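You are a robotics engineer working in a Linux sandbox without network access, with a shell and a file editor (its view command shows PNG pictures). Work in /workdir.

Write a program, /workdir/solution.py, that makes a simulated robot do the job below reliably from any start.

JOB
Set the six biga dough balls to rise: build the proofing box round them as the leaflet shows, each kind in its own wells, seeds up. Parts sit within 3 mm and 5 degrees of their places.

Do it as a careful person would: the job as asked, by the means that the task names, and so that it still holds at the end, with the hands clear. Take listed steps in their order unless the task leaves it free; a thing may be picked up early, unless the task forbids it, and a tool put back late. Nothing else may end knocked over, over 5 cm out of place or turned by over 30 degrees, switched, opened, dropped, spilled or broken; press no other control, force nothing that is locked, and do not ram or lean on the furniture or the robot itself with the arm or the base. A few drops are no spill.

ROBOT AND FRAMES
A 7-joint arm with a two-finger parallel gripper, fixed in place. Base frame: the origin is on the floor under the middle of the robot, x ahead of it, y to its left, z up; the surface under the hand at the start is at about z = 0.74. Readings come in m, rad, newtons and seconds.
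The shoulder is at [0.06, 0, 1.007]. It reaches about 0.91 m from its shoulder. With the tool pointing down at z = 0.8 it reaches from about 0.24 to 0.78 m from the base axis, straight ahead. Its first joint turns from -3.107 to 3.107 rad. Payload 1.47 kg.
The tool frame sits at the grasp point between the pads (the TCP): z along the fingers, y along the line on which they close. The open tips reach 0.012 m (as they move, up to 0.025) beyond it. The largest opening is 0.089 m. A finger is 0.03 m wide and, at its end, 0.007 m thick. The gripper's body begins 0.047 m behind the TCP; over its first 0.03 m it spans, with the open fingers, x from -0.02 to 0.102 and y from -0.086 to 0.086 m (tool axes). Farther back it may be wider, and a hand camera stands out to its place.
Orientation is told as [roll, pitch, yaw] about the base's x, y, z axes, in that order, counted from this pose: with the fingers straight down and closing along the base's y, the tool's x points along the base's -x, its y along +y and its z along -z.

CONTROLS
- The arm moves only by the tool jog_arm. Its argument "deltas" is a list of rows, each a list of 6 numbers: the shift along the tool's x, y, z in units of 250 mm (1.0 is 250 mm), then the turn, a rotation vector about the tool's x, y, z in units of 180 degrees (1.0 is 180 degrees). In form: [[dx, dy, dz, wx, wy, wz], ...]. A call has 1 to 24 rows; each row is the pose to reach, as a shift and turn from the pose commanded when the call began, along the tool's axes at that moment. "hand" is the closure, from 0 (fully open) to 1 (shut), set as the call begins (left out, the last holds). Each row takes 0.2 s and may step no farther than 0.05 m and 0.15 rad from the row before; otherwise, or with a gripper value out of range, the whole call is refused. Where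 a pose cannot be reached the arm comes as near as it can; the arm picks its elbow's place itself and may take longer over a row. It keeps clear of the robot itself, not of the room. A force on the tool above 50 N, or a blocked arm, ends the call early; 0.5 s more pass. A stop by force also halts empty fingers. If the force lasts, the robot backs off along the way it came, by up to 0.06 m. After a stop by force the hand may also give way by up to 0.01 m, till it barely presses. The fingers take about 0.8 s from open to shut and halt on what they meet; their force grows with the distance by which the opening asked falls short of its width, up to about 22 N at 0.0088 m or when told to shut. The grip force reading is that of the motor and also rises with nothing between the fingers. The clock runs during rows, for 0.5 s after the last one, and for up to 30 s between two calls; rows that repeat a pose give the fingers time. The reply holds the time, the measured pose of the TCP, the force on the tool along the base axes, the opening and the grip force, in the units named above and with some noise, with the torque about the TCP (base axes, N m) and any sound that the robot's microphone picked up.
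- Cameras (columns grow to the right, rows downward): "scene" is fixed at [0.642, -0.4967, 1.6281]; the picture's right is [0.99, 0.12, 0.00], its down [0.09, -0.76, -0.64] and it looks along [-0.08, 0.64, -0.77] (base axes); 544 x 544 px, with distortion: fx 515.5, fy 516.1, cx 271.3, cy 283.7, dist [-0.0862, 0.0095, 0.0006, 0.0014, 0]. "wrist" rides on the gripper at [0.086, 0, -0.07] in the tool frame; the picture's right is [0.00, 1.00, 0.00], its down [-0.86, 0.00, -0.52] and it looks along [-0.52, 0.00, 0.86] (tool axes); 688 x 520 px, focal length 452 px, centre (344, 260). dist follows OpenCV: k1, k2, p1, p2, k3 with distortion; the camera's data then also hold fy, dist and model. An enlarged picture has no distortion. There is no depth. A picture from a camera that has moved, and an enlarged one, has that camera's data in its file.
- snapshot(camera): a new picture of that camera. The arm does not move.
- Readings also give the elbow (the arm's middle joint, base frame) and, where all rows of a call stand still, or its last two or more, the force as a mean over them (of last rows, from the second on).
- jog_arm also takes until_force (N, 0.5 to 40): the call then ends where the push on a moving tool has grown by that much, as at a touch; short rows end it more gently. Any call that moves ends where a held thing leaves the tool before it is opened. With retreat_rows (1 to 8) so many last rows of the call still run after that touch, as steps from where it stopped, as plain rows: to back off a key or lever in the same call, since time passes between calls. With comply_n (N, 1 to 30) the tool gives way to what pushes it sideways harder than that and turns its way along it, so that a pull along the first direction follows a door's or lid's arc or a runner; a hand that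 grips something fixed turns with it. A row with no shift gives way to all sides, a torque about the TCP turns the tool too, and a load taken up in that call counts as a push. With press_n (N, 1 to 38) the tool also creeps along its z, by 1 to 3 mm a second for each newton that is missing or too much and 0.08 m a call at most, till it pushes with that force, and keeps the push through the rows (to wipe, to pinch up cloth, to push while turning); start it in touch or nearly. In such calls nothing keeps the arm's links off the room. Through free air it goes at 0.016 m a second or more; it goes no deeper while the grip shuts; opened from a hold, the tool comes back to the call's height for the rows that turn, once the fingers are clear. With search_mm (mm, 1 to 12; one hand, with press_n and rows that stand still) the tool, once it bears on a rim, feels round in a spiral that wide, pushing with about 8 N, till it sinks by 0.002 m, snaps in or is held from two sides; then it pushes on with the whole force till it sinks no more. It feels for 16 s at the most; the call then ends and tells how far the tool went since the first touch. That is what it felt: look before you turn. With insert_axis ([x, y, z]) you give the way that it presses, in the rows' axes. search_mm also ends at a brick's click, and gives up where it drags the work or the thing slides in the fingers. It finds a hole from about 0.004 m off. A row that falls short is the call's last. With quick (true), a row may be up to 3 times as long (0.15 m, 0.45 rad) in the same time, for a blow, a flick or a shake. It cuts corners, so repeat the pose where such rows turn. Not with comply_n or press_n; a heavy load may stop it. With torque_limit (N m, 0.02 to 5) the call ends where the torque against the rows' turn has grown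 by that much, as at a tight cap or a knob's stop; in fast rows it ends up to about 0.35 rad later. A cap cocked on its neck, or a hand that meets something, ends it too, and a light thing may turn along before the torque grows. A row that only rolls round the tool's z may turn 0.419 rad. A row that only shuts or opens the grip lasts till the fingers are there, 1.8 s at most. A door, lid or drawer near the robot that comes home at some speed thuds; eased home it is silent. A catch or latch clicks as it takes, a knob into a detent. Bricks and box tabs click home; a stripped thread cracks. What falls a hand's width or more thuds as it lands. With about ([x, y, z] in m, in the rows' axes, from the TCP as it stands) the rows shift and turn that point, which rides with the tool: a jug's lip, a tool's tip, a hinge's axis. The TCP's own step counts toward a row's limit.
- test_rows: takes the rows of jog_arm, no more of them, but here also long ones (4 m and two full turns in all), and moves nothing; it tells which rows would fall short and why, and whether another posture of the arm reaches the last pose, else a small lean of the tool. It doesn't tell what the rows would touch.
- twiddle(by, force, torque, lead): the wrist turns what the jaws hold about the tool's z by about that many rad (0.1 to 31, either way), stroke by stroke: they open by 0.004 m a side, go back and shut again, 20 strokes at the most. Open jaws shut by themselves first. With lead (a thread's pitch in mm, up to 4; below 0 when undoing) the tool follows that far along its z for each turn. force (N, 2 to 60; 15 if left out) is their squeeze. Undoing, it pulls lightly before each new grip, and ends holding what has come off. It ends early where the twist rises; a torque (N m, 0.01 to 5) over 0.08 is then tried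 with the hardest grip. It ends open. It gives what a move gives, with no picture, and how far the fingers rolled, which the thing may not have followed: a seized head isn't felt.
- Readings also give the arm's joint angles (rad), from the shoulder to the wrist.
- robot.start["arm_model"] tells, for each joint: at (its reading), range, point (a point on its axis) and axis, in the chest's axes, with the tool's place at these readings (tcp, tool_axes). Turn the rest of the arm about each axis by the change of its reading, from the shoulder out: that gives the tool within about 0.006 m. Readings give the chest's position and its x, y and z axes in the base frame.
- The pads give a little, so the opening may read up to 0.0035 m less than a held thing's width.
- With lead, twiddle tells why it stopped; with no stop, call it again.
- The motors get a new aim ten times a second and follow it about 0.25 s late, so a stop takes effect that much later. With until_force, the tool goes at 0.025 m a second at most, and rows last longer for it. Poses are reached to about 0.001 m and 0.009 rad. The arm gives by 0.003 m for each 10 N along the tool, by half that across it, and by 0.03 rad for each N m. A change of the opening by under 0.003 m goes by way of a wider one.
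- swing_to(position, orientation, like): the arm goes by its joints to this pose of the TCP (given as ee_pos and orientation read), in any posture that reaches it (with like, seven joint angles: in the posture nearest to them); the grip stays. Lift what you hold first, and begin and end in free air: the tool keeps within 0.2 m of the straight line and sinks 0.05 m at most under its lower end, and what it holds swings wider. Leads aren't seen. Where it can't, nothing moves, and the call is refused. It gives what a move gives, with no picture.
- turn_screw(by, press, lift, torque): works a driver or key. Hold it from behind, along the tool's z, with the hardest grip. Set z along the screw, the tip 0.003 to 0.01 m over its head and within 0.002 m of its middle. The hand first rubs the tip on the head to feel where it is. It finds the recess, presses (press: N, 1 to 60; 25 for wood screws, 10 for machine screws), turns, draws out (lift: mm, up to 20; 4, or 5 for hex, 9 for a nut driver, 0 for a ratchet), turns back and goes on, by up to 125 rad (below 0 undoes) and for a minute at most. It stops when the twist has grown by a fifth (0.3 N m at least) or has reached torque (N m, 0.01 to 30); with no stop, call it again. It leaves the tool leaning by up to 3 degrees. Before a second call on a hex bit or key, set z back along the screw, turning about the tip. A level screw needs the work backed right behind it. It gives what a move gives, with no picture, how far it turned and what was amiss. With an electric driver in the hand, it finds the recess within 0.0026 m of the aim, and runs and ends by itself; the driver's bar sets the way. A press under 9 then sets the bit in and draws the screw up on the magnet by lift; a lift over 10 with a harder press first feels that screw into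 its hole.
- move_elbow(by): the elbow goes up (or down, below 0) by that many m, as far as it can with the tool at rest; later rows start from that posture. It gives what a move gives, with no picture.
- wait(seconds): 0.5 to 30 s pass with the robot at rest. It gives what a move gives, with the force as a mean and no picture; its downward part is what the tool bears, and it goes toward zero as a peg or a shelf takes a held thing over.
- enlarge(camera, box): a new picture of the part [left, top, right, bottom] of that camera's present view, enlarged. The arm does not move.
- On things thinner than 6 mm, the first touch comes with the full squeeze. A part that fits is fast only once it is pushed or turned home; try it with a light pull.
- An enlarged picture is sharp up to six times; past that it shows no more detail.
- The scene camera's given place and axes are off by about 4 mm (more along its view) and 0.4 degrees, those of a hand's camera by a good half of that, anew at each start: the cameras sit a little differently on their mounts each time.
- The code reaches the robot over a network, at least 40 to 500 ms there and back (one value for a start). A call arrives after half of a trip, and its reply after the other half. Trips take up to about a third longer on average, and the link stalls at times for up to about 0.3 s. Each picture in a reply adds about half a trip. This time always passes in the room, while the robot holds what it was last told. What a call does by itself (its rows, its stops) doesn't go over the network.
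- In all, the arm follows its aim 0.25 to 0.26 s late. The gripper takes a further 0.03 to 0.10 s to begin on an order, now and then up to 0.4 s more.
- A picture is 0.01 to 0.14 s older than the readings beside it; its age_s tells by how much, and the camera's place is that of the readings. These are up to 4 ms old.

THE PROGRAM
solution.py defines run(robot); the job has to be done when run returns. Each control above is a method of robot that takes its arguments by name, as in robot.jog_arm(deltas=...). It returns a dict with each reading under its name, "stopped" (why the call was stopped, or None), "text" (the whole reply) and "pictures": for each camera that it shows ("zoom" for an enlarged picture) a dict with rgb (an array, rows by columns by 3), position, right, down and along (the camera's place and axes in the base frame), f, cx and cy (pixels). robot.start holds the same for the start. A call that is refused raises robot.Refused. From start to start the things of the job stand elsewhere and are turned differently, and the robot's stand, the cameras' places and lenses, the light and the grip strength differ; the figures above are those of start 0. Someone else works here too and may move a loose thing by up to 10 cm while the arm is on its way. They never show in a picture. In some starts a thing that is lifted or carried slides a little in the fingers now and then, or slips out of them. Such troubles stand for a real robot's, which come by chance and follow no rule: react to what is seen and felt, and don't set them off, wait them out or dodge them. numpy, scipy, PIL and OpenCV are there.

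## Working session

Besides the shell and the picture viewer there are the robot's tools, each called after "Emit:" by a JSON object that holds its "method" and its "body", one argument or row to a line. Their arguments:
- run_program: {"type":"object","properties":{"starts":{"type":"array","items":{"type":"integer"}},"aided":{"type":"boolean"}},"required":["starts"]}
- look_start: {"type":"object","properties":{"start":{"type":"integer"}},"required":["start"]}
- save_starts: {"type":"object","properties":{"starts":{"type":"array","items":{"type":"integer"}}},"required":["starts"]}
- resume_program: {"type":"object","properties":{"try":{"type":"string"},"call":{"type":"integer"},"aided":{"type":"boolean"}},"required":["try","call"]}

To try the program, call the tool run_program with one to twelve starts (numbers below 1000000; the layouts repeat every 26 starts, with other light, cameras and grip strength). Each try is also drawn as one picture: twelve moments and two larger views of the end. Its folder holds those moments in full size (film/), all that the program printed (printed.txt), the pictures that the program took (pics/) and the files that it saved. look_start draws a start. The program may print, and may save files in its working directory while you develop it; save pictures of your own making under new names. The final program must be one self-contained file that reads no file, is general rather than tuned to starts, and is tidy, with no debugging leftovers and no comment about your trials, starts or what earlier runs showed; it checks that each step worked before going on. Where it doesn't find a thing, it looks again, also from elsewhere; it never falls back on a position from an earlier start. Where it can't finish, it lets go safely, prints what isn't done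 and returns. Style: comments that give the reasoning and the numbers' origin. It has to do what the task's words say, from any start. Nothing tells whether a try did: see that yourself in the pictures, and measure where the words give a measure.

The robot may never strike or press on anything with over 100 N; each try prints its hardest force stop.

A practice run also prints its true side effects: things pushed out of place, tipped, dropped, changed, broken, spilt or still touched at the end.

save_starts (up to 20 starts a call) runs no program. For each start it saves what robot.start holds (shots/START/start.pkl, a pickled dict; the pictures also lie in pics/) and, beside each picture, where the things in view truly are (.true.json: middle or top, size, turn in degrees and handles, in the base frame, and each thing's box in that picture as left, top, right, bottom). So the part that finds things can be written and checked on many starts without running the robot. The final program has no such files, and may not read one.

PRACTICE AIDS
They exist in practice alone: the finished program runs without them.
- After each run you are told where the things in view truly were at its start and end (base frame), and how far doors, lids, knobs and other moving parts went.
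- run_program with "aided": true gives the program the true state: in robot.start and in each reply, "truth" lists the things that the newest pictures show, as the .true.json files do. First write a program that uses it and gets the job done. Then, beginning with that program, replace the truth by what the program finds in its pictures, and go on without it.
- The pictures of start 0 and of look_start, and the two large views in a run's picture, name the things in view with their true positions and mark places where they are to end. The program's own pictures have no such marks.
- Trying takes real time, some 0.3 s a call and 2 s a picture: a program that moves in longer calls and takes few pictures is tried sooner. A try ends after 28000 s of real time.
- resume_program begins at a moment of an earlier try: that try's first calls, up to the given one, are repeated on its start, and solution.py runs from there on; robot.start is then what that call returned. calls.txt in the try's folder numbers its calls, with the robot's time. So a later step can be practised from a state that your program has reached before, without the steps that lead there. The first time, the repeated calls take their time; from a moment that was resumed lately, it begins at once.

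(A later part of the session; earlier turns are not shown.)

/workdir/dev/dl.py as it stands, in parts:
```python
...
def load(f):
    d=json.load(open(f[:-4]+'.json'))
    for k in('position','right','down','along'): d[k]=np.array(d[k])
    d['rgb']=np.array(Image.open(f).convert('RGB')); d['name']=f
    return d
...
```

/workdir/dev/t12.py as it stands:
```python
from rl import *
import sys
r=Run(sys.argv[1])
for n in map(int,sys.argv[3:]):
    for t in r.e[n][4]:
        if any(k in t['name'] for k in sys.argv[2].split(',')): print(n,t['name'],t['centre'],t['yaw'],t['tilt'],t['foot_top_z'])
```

```bash
cd /workdir; cut -c1-230 runs/012_start0/log.txt | sed -n 1,140p; ls runs/012_start0
```

```text
#1 3.7 swing_to 0  [622.5,1.7,1195.4] F [-0.1,0.2,0.6] [0.02,0.02,0.01] gap 88.8/0N q3 -0.02 
#2 4.9 jog_arm 2 {'hand': 0.0} [622.5,2.1,1195.7] F [-0.2,-0.6,0.5] [0.,0.03,-0.01] gap 88.8/0N q3 -0.02 
#3 snapshot {'camera': 'wrist'}
#4 7.6 swing_to 0  [556.9,278.8,1195.8] F [-0.3,0.,0.1] [-0.03,-0.02,0.01] gap 88.8/0N q3 0.03 
#5 9.5 jog_arm 2 {'hand': 0.0} [555.9,279.4,1195.7] F [0.1,-0.4,-0.4] [-0.02,0.01,-0.03] gap 88.8/0N q3 0.03 
#6 snapshot {'camera': 'wrist'}
#7 12.2 swing_to 0  [373.5,498.2,1195.5] F [-0.1,-0.2,0.4] [0.01,0.04,0.] gap 88.8/0N q3 0.31 
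#8 14.1 jog_arm 2 {'hand': 0.0} [372.1,499.,1195.3] F [-1.,0.7,0.1] [0.03,0.,-0.02] gap 88.8/0N q3 0.31 
#9 snapshot {'camera': 'wrist'}
#10 16.4 swing_to 0  [109.8,612.8,1195.8] F [0.4,-0.1,-0.3] [-0.02,-0.03,0.01] gap 88.8/0N q3 0.05 
#11 17.6 jog_arm 2 {'hand': 0.0} [110.4,612.9,1195.4] F [0.,-0.4,1.2] [0.04,-0.02,0.01] gap 88.8/0N q3 0.05 
#12 snapshot {'camera': 'wrist'}
#13 20.1 swing_to 0  [133.,390.2,1135.8] F [0.1,0.2,0.4] [-0.02,0.,-0.01] gap 88.8/0N q3 0.02 
#14 21.2 jog_arm 2 {'hand': 0.0} [133.,390.7,1135.7] F [-0.4,0.2,0.6] [0.02,0.01,0.01] gap 88.8/0N q3 0.02 
#15 snapshot {'camera': 'wrist'}
#16 23.3 swing_to 0  [315.6,264.6,1135.6] F [-0.9,0.3,-0.5] [-0.04,-0.07,-0.05] gap 88.8/0N q3 -0.01 
#17 24.5 jog_arm 2 {'hand': 0.0} [315.7,264.8,1135.5] F [-0.3,0.4,-0.4] [-0.01,0.,0.01] gap 88.8/0N q3 -0.00 
#18 snapshot {'camera': 'wrist'}
#19 26.8 swing_to 0  [407.5,62.5,1135.4] F [0.5,-0.7,0.3] [0.03,0.,-0.02] gap 88.8/0N q3 0.00 
#20 27.9 jog_arm 2 {'hand': 0.0} [407.4,63.,1135.3] F [0.,0.6,0.5] [0.01,0.01,-0.01] gap 88.8/0N q3 0.00 
#21 snapshot {'camera': 'wrist'}
['proofing box base', 'terracotta warming tile', 'roll pan', 'wooden rail', 'wooden rail', 'floured dough ball', 'floured dough ball', 'poppy seed dough ball', 'poppy seed dough ball', 'flax seed dough ball', 'flax seed dough ball
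#22 31.9 swing_to 0  [427.2,277.,1017.9] F [-0.8,0.6,0.6] [0.01,0.02,0.01] gap 88.8/0N q3 0.09 
#23 33.1 jog_arm 2 {'hand': 0.0} [427.3,276.6,1018.] F [-0.3,1.4,0.3] [-0.01,-0.02,0.01] gap 88.8/0N q3 0.09 
#24 snapshot {'camera': 'wrist'}
#25 36.3 swing_to 0  [520.4,267.9,996.1] F [0.3,0.2,0.1] [-0.02,0.01,-0.01] gap 88.8/0N q3 0.01 
#26 37.5 jog_arm 2 {'hand': 0.0} [520.2,268.1,996.2] F [0.6,-0.3,0.4] [0.,0.,0.01] gap 88.8/0N q3 0.01 
#27 snapshot {'camera': 'wrist'}
#28 40.0 swing_to 0  [396.7,275.1,1015.4] F [-0.2,0.4,-0.2] [-0.02,-0.01,-0.01] gap 88.8/0N q3 -0.01 
#29 41.1 jog_arm 2 {'hand': 0.0} [397.2,275.2,1015.8] F [0.7,0.4,0.] [0.,0.03,-0.04] gap 88.8/0N q3 -0.01 
#30 snapshot {'camera': 'wrist'}
#31 43.7 swing_to 0  [415.3,397.1,996.3] F [0.,-0.6,0.7] [-0.01,0.04,0.01] gap 88.8/0N q3 0.01 
#32 44.8 jog_arm 2 {'hand': 0.0} [415.3,396.8,996.2] F [-0.4,-0.4,0.2] [-0.01,-0.03,0.] gap 88.8/0N q3 0.01 
#33 snapshot {'camera': 'wrist'}
#34 48.0 swing_to 0  [404.9,305.1,1017.5] F [-1.1,0.7,0.2] [-0.03,0.04,0.02] gap 88.8/0N q3 0.03 
#35 49.2 jog_arm 2 {'hand': 0.0} [404.7,305.,1017.2] F [-0.4,-0.3,0.4] [0.01,-0.01,-0.03] gap 88.8/0N q3 0.03 
#36 snapshot {'camera': 'wrist'}
  fit BASE [24.,27.,30.,33.,36.,3.,6.,9.,12.,15.,18.,21.] d [0.81,0.81,0.09] [0.,0.,-0.25] sup 0.94 n 6178 at [427.14,299.01,740.09] -45.01
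  fit BASE [24.,27.,30.,33.,36.,3.,6.,9.,12.,15.,18.,21.] d [0.,-0.,-0.02] [0.,0.,-0.01] sup 0.94 n 6180 at [427.14,299.,740.07] -45.01
===== terracotta warming tile
plan 0.2 s [0.,0.,30.26] -0 180
#37 53.0 jog_arm 1 {'hand': 0.2792792792792793} [404.7,305.,1017.2] F [-0.3,0.6,-0.5] [-0.02,-0.04,0.06] gap 63.8/0N q3 0.03 
#38 58.0 swing_to 0  [277.1,217.,892.8] F [-0.1,0.7,-1.2] [0.01,0.,-0.03] gap 63.8/0N q3 0.03 
#39 59.1 jog_arm 2  [277.2,217.3,893.] F [-0.1,0.5,-0.3] [-0.01,0.03,-0.05] gap 63.8/0N q3 0.03 
#40 snapshot {'camera': 'wrist'}
  fit TILE [40.] d [-0.2,-0.38,0.65] [0.01,-0.16,2.12] sup 1.00 n 252 at [277.33,217.27,740.15] 157.12
#41 61.6 jog_arm 6  [276.5,216.7,810.9] F [-0.2,-0.4,0.] [0.02,-0.04,0.01] gap 63.8/0N q3 0.05 
#42 snapshot {'camera': 'wrist'}
  fit TILE [40.,42.] d [0.09,0.06,0.1] [0.11,-0.77,-0.09] sup 1.00 n 504 at [277.23,217.25,740.24] 157.12
settle [0.71,0.45,-0.4] [-1.59,1.69,2.2]
#43 63.4 jog_arm 2  [278.,216.9,811.] F [-0.2,0.5,0.1] [-0.01,-0.02,-0.01] gap 63.8/0N q3 0.05 
settle [-0.81,0.2,-0.5] [-2.51,2.08,4.2]
#44 64.5 jog_arm 2  [277.9,216.9,811.] F [-0.1,0.5,0.4] [0.,0.04,-0.01] gap 63.8/0N q3 0.05 
settle [-0.71,0.2,-0.5] [-2.51,2.08,2.2]
#45 65.7 jog_arm 2  [276.2,217.7,810.8] F [-0.9,0.7,0.] [-0.04,-0.02,0.01] gap 63.8/0N q3 0.05 
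#46 68.8 jog_arm 12 {'until_force': 4} [276.6,216.5,770.] F [-0.2,0.5,0.5] [-0.01,0.01,0.02] gap 63.8/0N q3 0.06 
#47 70.2 jog_arm 1 {'hand': 0.617117117117117} [276.8,216.7,770.3] F [-0.2,0.5,0.] [-0.02,-0.06,-0.02] gap 53.7/21N q3 0.06 
#48 72.2 jog_arm 6  [276.6,217.1,800.5] F [-0.6,0.2,-1.8] [-0.07,0.,-0.01] gap 53.7/22N q3 0.06 
#49 74.4 jog_arm 7  [276.1,217.7,903.2] F [-0.7,-0.5,-1.8] [0.,-0.01,0.] gap 53.7/22N q3 0.04 
#50 79.5 jog_arm 20  [424.3,297.1,903.7] F [0.2,0.1,-1.5] [0.01,0.01,-0.01] gap 53.7/22N q3 -0.22 
#51 80.7 jog_arm 2  [428.,299.3,903.6] F [-0.2,-0.2,-1.8] [-0.02,0.,-0.01] gap 53.7/22N q3 -0.21 
#52 snapshot {'camera': 'wrist'}
  fit TILE [52.] d [-1.4,0.84,0.1] [-2.09,0.9,2.06] sup 1.00 n 148 at [429.01,298.7,873.44] -45.20
  fit BASE [52.] d [-0.,0.04,0.] [0.,0.,0.03] sup 0.01 n 336 at [427.17,299.03,740.07] -45.01
#53 83.6 jog_arm 8  [426.2,300.,801.] F [-0.1,0.4,-2.9] [0.02,-0.03,-0.01] gap 53.7/22N q3 -0.26 
#54 snapshot {'camera': 'wrist'}
  fit TILE [54.] d [0.19,0.25,0.25] [-0.52,1.63,-1.1] sup 1.00 n 148 at [427.22,299.76,770.58] -45.14
  fit BASE [52.,54.] d [-1.58,-0.96,0.] [0.,0.,-1.53] sup 0.05 n 563 at [425.34,299.44,740.07] -45.10
settle [-1.88,-0.32,0.49] [-5.89,0.82,0.6]
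#55 85.5 jog_arm 2  [424.4,299.7,801.1] F [0.7,0.6,-1.9] [0.,0.02,0.] gap 53.7/22N q3 -0.26 
settle [-0.1,0.26,0.39] [3.31,1.5,0.61]
#56 86.9 jog_arm 3  [424.5,299.7,801.1] F [0.,-0.1,-2.4] [0.01,-0.03,-0.02] gap 53.7/22N q3 -0.26 
#57 89.6 jog_arm 8 {'until_force': 3} [425.2,299.4,795.5] F [-0.4,0.2,-2.6] [0.01,0.,0.04] gap 53.7/22N q3 -0.25 stopped in row 8: the force on the tool changed by as much as was aske
#58 90.9 jog_arm 3  [425.3,299.5,795.6] F [0.2,0.3,-2.] [-0.03,-0.02,-0.04] gap 53.7/22N q3 -0.25 
entry True [0.2,0.4,0.4,-0.04,0.01,-0.02] -0.02128 -0.8856
#59 95.7 jog_arm 20  [423.6,299.9,795.2] F [-0.7,-1.2,-0.6] [-0.04,0.01,-0.06] gap 53.7/22N q3 -0.25 
#60 97.5 jog_arm 5  [423.4,299.9,795.1] F [-2.4,-0.1,-0.6] [-0.05,-0.03,-0.01] gap 53.7/22N q3 -0.25 
#61 99.1 jog_arm 2 {'until_force': 3} [423.9,299.2,795.2] F [0.4,-0.4,-1.8] [0.,-0.04,0.01] gap 53.7/22N q3 -0.25 stopped in row 2: the force on the tool changed by as much as was aske
#62 100.4 jog_arm 3  [423.5,299.8,795.2] F [-1.6,-1.4,0.] [-0.08,-0.04,-0.06] gap 53.7/22N q3 -0.25 
entry True [-1.6,-1.3,2.4,-0.09,-0.01,-0.04] -0.07081 -1.284
#63 105.2 jog_arm 20  [424.1,301.5,795.9] F [-0.4,0.3,-2.3] [0.01,-0.03,-0.06] gap 53.7/22N q3 -0.24 
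#64 107.0 jog_arm 5  [423.6,299.3,796.1] F [-0.4,-0.3,-3.1] [0.05,-0.02,0.04] gap 53.7/22N q3 -0.24 
#65 108.1 jog_arm 2 {'until_force': 3} [425.5,299.9,795.] F [-0.4,0.3,-0.2] [0.,-0.13,0.02] gap 53.7/22N q3 -0.24 
#66 109.5 jog_arm 3  [425.4,299.8,794.9] F [1.,2.3,0.1] [0.08,-0.1,0.04] gap 53.7/22N q3 -0.24 
entry False [1.,2.4,2.5,0.07,-0.07,0.06] 0.0001763 -1.583
#67 110.6 jog_arm 2  [424.1,299.9,801.1] F [0.6,0.2,-1.5] [-0.03,0.,0.01] gap 53.7/22N q3 -0.24 
#68 111.8 jog_arm 2  [424.4,300.1,801.9] F [0.1,0.7,-1.4] [-0.03,-0.03,0.01] gap 53.7/22N q3 -0.24 
#69 snapshot {'camera': 'wrist'}
  fit TILE [69.] d [0.17,-0.05,-0.52] [-0.04,-0.58,0.14] sup 1.00 n 149 at [425.22,299.58,772.01] -45.15
  fit BASE [52.,69.] d [0.,0.53,0.] [0.,0.,-0.39] sup 0.01 n 568 at [427.52,299.38,740.07] -45.04
settle [2.3,-0.2,-0.93] [6.51,-0.9,1.89]
#70 113.6 jog_arm 2  [426.1,300.7,801.5] F [0.3,0.9,-2.4] [0.,-0.01,0.01] gap 53.7/22N q3 -0.23 
settle [0.58,-1.24,-0.53] [-8.34,-0.16,-0.12]
#71 114.8 jog_arm 2  [426.3,298.9,801.1] F [-0.2,-0.5,-2.] [0.03,0.01,0.01] gap 53.7/22N q3 -0.24 
settle [0.34,0.81,-0.13] [0.15,1.24,-0.13]
#72 116.0 jog_arm 2  [426.1,300.3,801.4] F [-1.2,-0.6,-2.] [0.,-0.02,0.02] gap 53.7/22N q3 -0.24 
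#73 117.3 jog_arm 3  [426.2,300.2,801.4] F [0.1,0.2,-2.4] [-0.01,0.02,-0.02] gap 53.7/22N q3 -0.24 
#74 119.8 jog_arm 9 {'until_force': 3} [425.9,299.4,795.3] F [-0.7,-0.1,-2.6] [-0.01,-0.02,-0.05] gap 53.7/22N q3 -0.23 stopped in row 8: the force on the tool changed by as much as was aske
#75 121.2 jog_arm 3  [426.1,299.6,795.5] F [0.9,0.7,-2.] [-0.01,-0.02,0.02] gap 53.7/23N q3 -0.23 
entry True [0.8,0.5,0.4,0.,-0.04,0.04] -0.02827 -0.4694
#76 126.0 jog_arm 20  [426.1,301.3,795.1] F [-1.7,-1.,3.2] [0.,-0.15,-0.03] gap 53.7/22N q3 -0.23 
#77 127.7 jog_arm 5  [425.2,299.7,795.1] F [-2.3,0.3,2.3] [0.01,-0.05,-0.02] gap 53.7/22N q3 -0.23 
#78 129.1 jog_arm 2 {'until_force': 3} [425.3,299.5,795.2] F [0.,0.1,-2.1] [-0.02,-0.01,0.01] gap 53.7/21N q3 -0.23 stopped in row 2: the force on the tool changed by as much as was aske
#79 130.4 jog_arm 3  [425.5,299.9,795.5] F [0.1,0.3,-1.5] [0.,-0.03,-0.01] gap 53.7/22N q3 -0.23 
entry True [0.,0.1,0.9,0.01,-0.05,0.01] -0.02826 -0.4694
#80 135.2 jog_arm 20  [426.4,301.7,795.3] F [-0.1,0.6,0.9] [0.03,-0.08,0.02] gap 53.7/22N q3 -0.22 
#81 137.0 jog_arm 5  [424.6,299.9,795.] F [-4.6,-0.5,3.8] [-0.07,-0.05,0.] gap 53.7/22N q3 -0.22 
#82 138.4 jog_arm 2 {'until_force': 3} [425.8,299.4,795.1] F [-1.3,-0.4,-1.4] [-0.02,0.04,-0.04] gap 53.7/22N q3 -0.22 stopped in row 2: the force on the tool changed by as much as was aske
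#83 139.8 jog_arm 3  [425.8,299.5,795.2] F [-3.2,-3.3,0.8] [-0.08,0.,-0.08] gap 53.7/22N q3 -0.22 
entry True [-3.3,-3.5,3.2,-0.07,-0.02,-0.06] -0.06366 -0.7707
#84 140.9 jog_arm 2  [426.9,300.1,800.8] F [0.,0.5,-1.4] [0.,-0.01,0.] gap 53.7/22N q3 -0.22 
#85 142.1 jog_arm 2  [426.7,300.,800.7] F [0.,-0.8,-2.8] [0.01,0.01,-0.02] gap 53.7/22N q3 -0.22 
#86 snapshot {'camera': 'wrist'}
  fit TILE [86.] d [-0.17,-0.,0.52] [-0.,-1.36,1.32] sup 1.00 n 147 at [427.72,299.51,770.29] -45.10
  fit BASE [52.,86.] d [-1.19,0.38,0.] [0.,0.,-1.21] sup 0.05 n 548 at [426.56,300.11,740.07] -45.08
settle [-1.16,0.6,0.79] [1.12,2.21,0.36]
#87 143.9 jog_arm 2  [425.4,300.7,801.] F [0.,-0.3,-2.5] [0.02,-0.02,0.] gap 53.7/22N q3 -0.22 
settle [0.14,-0.1,0.49] [1.12,2.21,0.36]
#88 145.3 jog_arm 3  [425.5,300.7,801.4] F [-0.1,0.,-1.3] [0.,-0.01,0.] gap 53.7/22N q3 -0.22 
#89 147.7 jog_arm 8 {'until_force': 3} [426.,300.6,795.2] F [-0.2,-0.5,0.4] [0.02,-0.04,0.] gap 53.7/22N q3 -0.21 
#90 149.1 jog_arm 3  [426.,300.6,795.2] F [-0.6,0.8,0.1] [0.01,-0.05,0.04] gap 53.7/22N q3 -0.21 
entry False [-0.5,0.8,1.4,0.01,-0.04,0.04] -0.02116 -1.285
#91 150.3 jog_arm 8 {'until_force': 3} [425.8,300.4,795.3] F [0.9,0.3,-2.8] [-0.01,0.04,0.01] gap 53.7/22N q3 -0.21 stopped in row 2: the force on the tool changed by as much as was aske
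left 4.812
#92 151.4 jog_arm 2  [425.9,300.3,801.9] F [0.3,0.4,-1.8] [-0.02,0.01,0.] gap 53.7/22N q3 -0.21 
#93 152.6 jog_arm 2  [426.,300.3,800.9] F [-0.6,0.1,-2.8] [0.02,0.01,0.03] gap 53.7/22N q3 -0.21 
#94 snapshot {'camera': 'wrist'}
  fit TILE [94.] d [0.35,-0.21,-0.2] [0.58,0.09,-0.23] sup 1.00 n 146 at [426.62,299.9,770.69] -45.09
  fit BASE [52.,94.] d [0.,0.53,0.] [0.,0.,-0.34] sup 0.01 n 535 at [427.51,299.37,740.07] -45.03
settle [0.9,-0.53,0.39] [1.46,1.73,1.01]
#95 154.4 jog_arm 2  [427.1,300.6,800.7] F [-0.6,-0.1,-2.] [0.01,0.03,0.02] gap 53.7/22N q3 -0.21 
settle [-0.2,-0.83,0.59] [1.46,1.73,1.01]
#96 155.6 jog_arm 2  [426.2,299.3,802.1] F [-0.2,0.3,-1.6] [-0.01,0.,-0.02] gap 53.7/22N q3 -0.21 
settle [0.7,0.47,-0.81] [1.46,1.73,1.01]
#97 156.8 jog_arm 2  [427.6,299.5,801.4] F [0.3,0.5,-2.2] [0.,-0.04,-0.01] gap 53.7/21N q3 -0.21 
#98 158.1 jog_arm 3  [427.6,299.5,801.4] F [0.3,1.,-2.7] [0.,0.03,-0.01] gap 53.7/22N q3 -0.21 
#99 160.5 jog_arm 9 {'until_force': 3} [427.1,299.5,795.2] F [0.1,-0.4,-2.] [0.01,-0.01,0.02] gap 53.7/22N q3 -0.21 stopped in row 8: the force on the tool changed by as much as was aske
#100 161.9 jog_arm 3  [427.2,299.5,795.2] F [-0.4,-0.5,-1.6] [-0.02,0.05,0.02] gap 53.7/22N q3 -0.21 
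entry True [-0.7,-1.5,1.1,-0.02,0.02,0.03] -1.673e-05 -1.086
#101 166.7 jog_arm 20  [427.9,301.5,795.] F [-0.5,0.3,0.1] [-0.01,-0.03,0.05] gap 53.7/22N q3 -0.20 
calls.txt
film
film.png
log.pkl
log.txt
pics
printed.txt
solution.py
```

```bash
cd /workdir; python3 dev/t12.py 012_start0 base 36 40 42 52 54; python3 dev/rl.py 012_start0 3 0.7 40 52 54
```

```text
36 proofing box base [0.426, 0.299, 0.799] -45.0 0 [0.74, 0.858]
40 proofing box base [0.402, 0.317, 0.799] -45.0 0 [0.74, 0.858]
42 proofing box base [0.402, 0.317, 0.799] -45.0 0 [0.74, 0.858]
52 proofing box base [0.402, 0.317, 0.799] -45.0 0 [0.74, 0.858]
54 proofing box base [0.402, 0.317, 0.799] -45.0 0 [0.74, 0.858]
```

View /workdir/v/a.png

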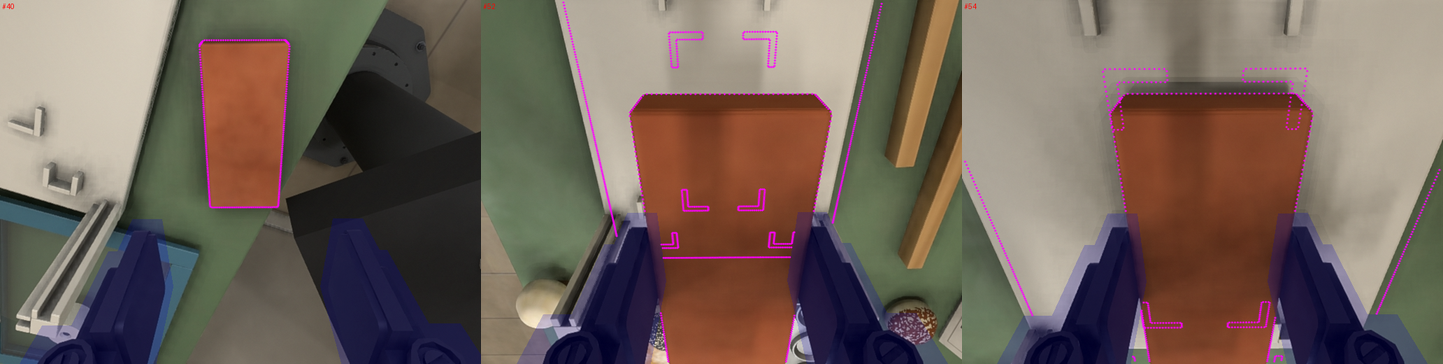

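```bash
cd /workdir; cat dev/dl.py dev/mont.py; cat runs/012_start0/calls.txt | head -5; grep -n "stopped" runs/010_start0/log.txt | head -3 | cut -c1-300; nproc; free -g | head -2; ls runs/007_start0 runs/008_start0; python3 - <<'E'
import pickle,json
s=pickle.load(open('shots/0/start.pkl','rb'));print(s.keys());print(s['text'][:1500])
E
```

```text
import numpy as np, json, cv2, glob, pickle
from PIL import Image, ImageDraw
from scipy.spatial.transform import Rotation as Rot
def load(f):
    d=json.load(open(f[:-4]+'.json'))
    for k in('position','right','down','along'): d[k]=np.array(d[k])
    d['rgb']=np.array(Image.open(f).convert('RGB')); d['name']=f
    return d
def Rz(a): return Rot.from_euler('z',a).as_matrix()
def proj(p,P):
    d=np.asarray(P)-p['position']; z=d@p['along']
    return np.stack([p['cx']+p['f']*(d@p['right'])/z,p['cy']+p['f']*(d@p['down'])/z],-1)
def rect(p,o,ex,ey,xr,yr,res,grid=10):
    xs=np.arange(xr[0],xr[1],res);ys=np.arange(yr[1],yr[0],-res)
    X,Y=np.meshgrid(xs,ys); P=np.array(o)+X[...,None]*1e-3*np.array(ex)+Y[...,None]*1e-3*np.array(ey)
    uv=(proj(p,P)-0.5).astype(np.float32)
    im=Image.fromarray(cv2.remap(p['rgb'],uv[...,0],uv[...,1],cv2.INTER_CUBIC)); d=ImageDraw.Draw(im,'RGBA')
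    for x in range(int(np.ceil(xr[0]/grid))*grid,int(xr[1]),grid):
        u=(x-xr[0])/res; d.line([u,0,u,im.height],fill=(255,0,0,70)); d.text((u+1,0),str(x),fill='yellow')
    for y in range(int(np.ceil(yr[0]/grid))*grid,int(yr[1]),grid):
        v=(yr[1]-y)/res; d.line([0,v,im.width,v],fill=(255,0,0,70)); d.text((0,v),str(y),fill='yellow')
    return np.array(im)
import S
from mont import mont
MOUNT=None
def view(f,lens,gap=0.0888):
    p=load(f) if isinstance(f,str) else f
    C=S.pose(p['position'],Rot.from_matrix(np.c_[p['right'],p['down'],p['along']]).as_matrix())
    M=S.pose([0.0853,-0.0002,-0.0707],Rot.from_matrix(np.c_[[-0.0016,1,-0.0005],[-0.8562,-0.0016,-0.5166],[-0.5166,-0.0005,0.8562]]).as_matrix())
    T=C@S.inverse(M)
    r={'pictures':{'w':p},'ee_pos':T[:3,3],'orientation':Rot.from_matrix(T[:3,:3]@S.FINGERS_DOWN).as_euler('xyz'),'finger_gap':gap}
    v=S.View(r,'w',lens); v.raw=p['rgb']; v.name=p.get('name'); return v
def draw(v,items,scale=1,crop=None,hiding=()):
    im=np.clip(getattr(v,'raw',v.rgb),0,255).astype(np.uint8).copy()
    im[v.free==0]=(im[v.free==0]*.8).astype(np.uint8)+np.array([0,0,40],np.uint8)
    im=cv2.resize(im,None,fx=scale,fy=scale,interpolation=cv2.INTER_CUBIC)
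    allp=[]
    for sh,w in items:
        rows=S.visible_edges(v,sh,w,hiding)
        if not len(rows): continue
        px=(v.project(S.apply(w,rows[:,0]))[0]+0.5)*scale-0.5; allp.append(px)
        for u,vv in px: cv2.circle(im,(int(round(u*16)),int(round(vv*16))),13,(255,0,255),-1,cv2.LINE_AA,4)
    if crop and allp:
        a=np.vstack(allp); lo=np.maximum(a.min(0)-crop,0).astype(int); hi=(a.max(0)+crop).astype(int); im=im[lo[1]:hi[1],lo[0]:hi[0]]
    return im
def vrect(v,W,xr,yr,res,grid=10,axes=(0,1)):
    C=v.camera; p={'position':C[:3,3],'right':C[:3,0],'down':C[:3,1],'along':C[:3,2],'f':v.focal[0],'cx':v.centre[0]+.5,'cy':v.centre[1]+.5,'rgb':v.raw}
    return rect(p,W[:3,3],W[:3,axes[0]],W[:3,axes[1]],xr,yr,res,grid)
import sys
from PIL import Image, ImageDraw
def mont(fs,out,cols=2,scale=1.0):
    ims=[Image.open(f).convert('RGB') if isinstance(f,str) else Image.fromarray(f) for f in fs]
    ims=[i.resize((int(i.width*scale),int(i.height*scale)),Image.LANCZOS) for i in ims]
    w=max(i.width for i in ims);h=max(i.height for i in ims)
    W=Image.new('RGB',(w*min(cols,len(ims)),h*((len(ims)+cols-1)//cols)))
    for k,i in enumerate(ims):
        if isinstance(fs[k],str): ImageDraw.Draw(i).text((3,3),fs[k].split('/')[-1],fill='red')
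        W.paste(i,((k%cols)*w,(k//cols)*h))
    W.save(out)
if __name__=='__main__':
    mont(sys.argv[3:],'v/a.png',int(sys.argv[1]),float(sys.argv[2]))
1 3.7 s swing_to
2 4.9 s jog_arm
3 5.1 s snapshot
4 7.6 s swing_to
5 9.5 s jog_arm
77:#60 88.1 jog_arm 13 {'until_force': 3} [425.9,299.8,790.1] F [0.6,0.,-2.6] gap 53.8/23N q3 -0.24 stopped in row 10: the force on the tool changed by as much as was asked; the commanded pose now lies on the row's line, as far along as the tool got
78:down stopped in row 10: the force on the tool changed by as much as was asked; the commanded pose now lies on the row's line, as far along as the tool got 0.00103 [0.6,0.,-2.6]
125:#90 137.3 jog_arm 16 {'until_force': 3} [445.7,350.4,797.4] F [0.5,0.2,1.] gap 14.1/22N q3 0.39 stopped in row 13: the force on the tool changed by as much as was asked; the commanded pose now lies on the row's line, as far along as the tool got
2
               total        used        free      shared  buff/cache   available
Mem:               3           0           3           0           0           3
runs/007_start0:
calls.txt
film
film.png
pics
printed.txt
solution.py

runs/008_start0:
calls.txt
data.pkl
film
film.png
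pics
printed.txt
solution.py
dict_keys(['stopped', 'text', 'clock', 'ee_pos', 'orientation', 'force', 'moment', 'finger_gap', 'gripper_force', 'joint angles', 'elbow', 'chest position', 'chest axes', 'pictures', 'arm_model'])
clock: 0.0
ee_pos: [0.4416, 0.3005, 0.9914]
orientation: [0.0, 0.0, 0.0]
force: [0.0, 0.0, -0.5]
moment: [-0.05, 0.01, 0.0]
finger_gap: 0.0888
gripper_force: 0.0
joint angles: [0.586, 0.038, 0.082, 1.927, -0.003, 1.178, -2.471]
elbow: [0.1134, 0.0389, 1.2977]
chest position: [-0.0001, -0.0, 1.0071]
chest axes: [[1.0, 0.0, 0.0], [0.0, 1.0, 0.0], [0.0, 0.0, 1.0]]
```

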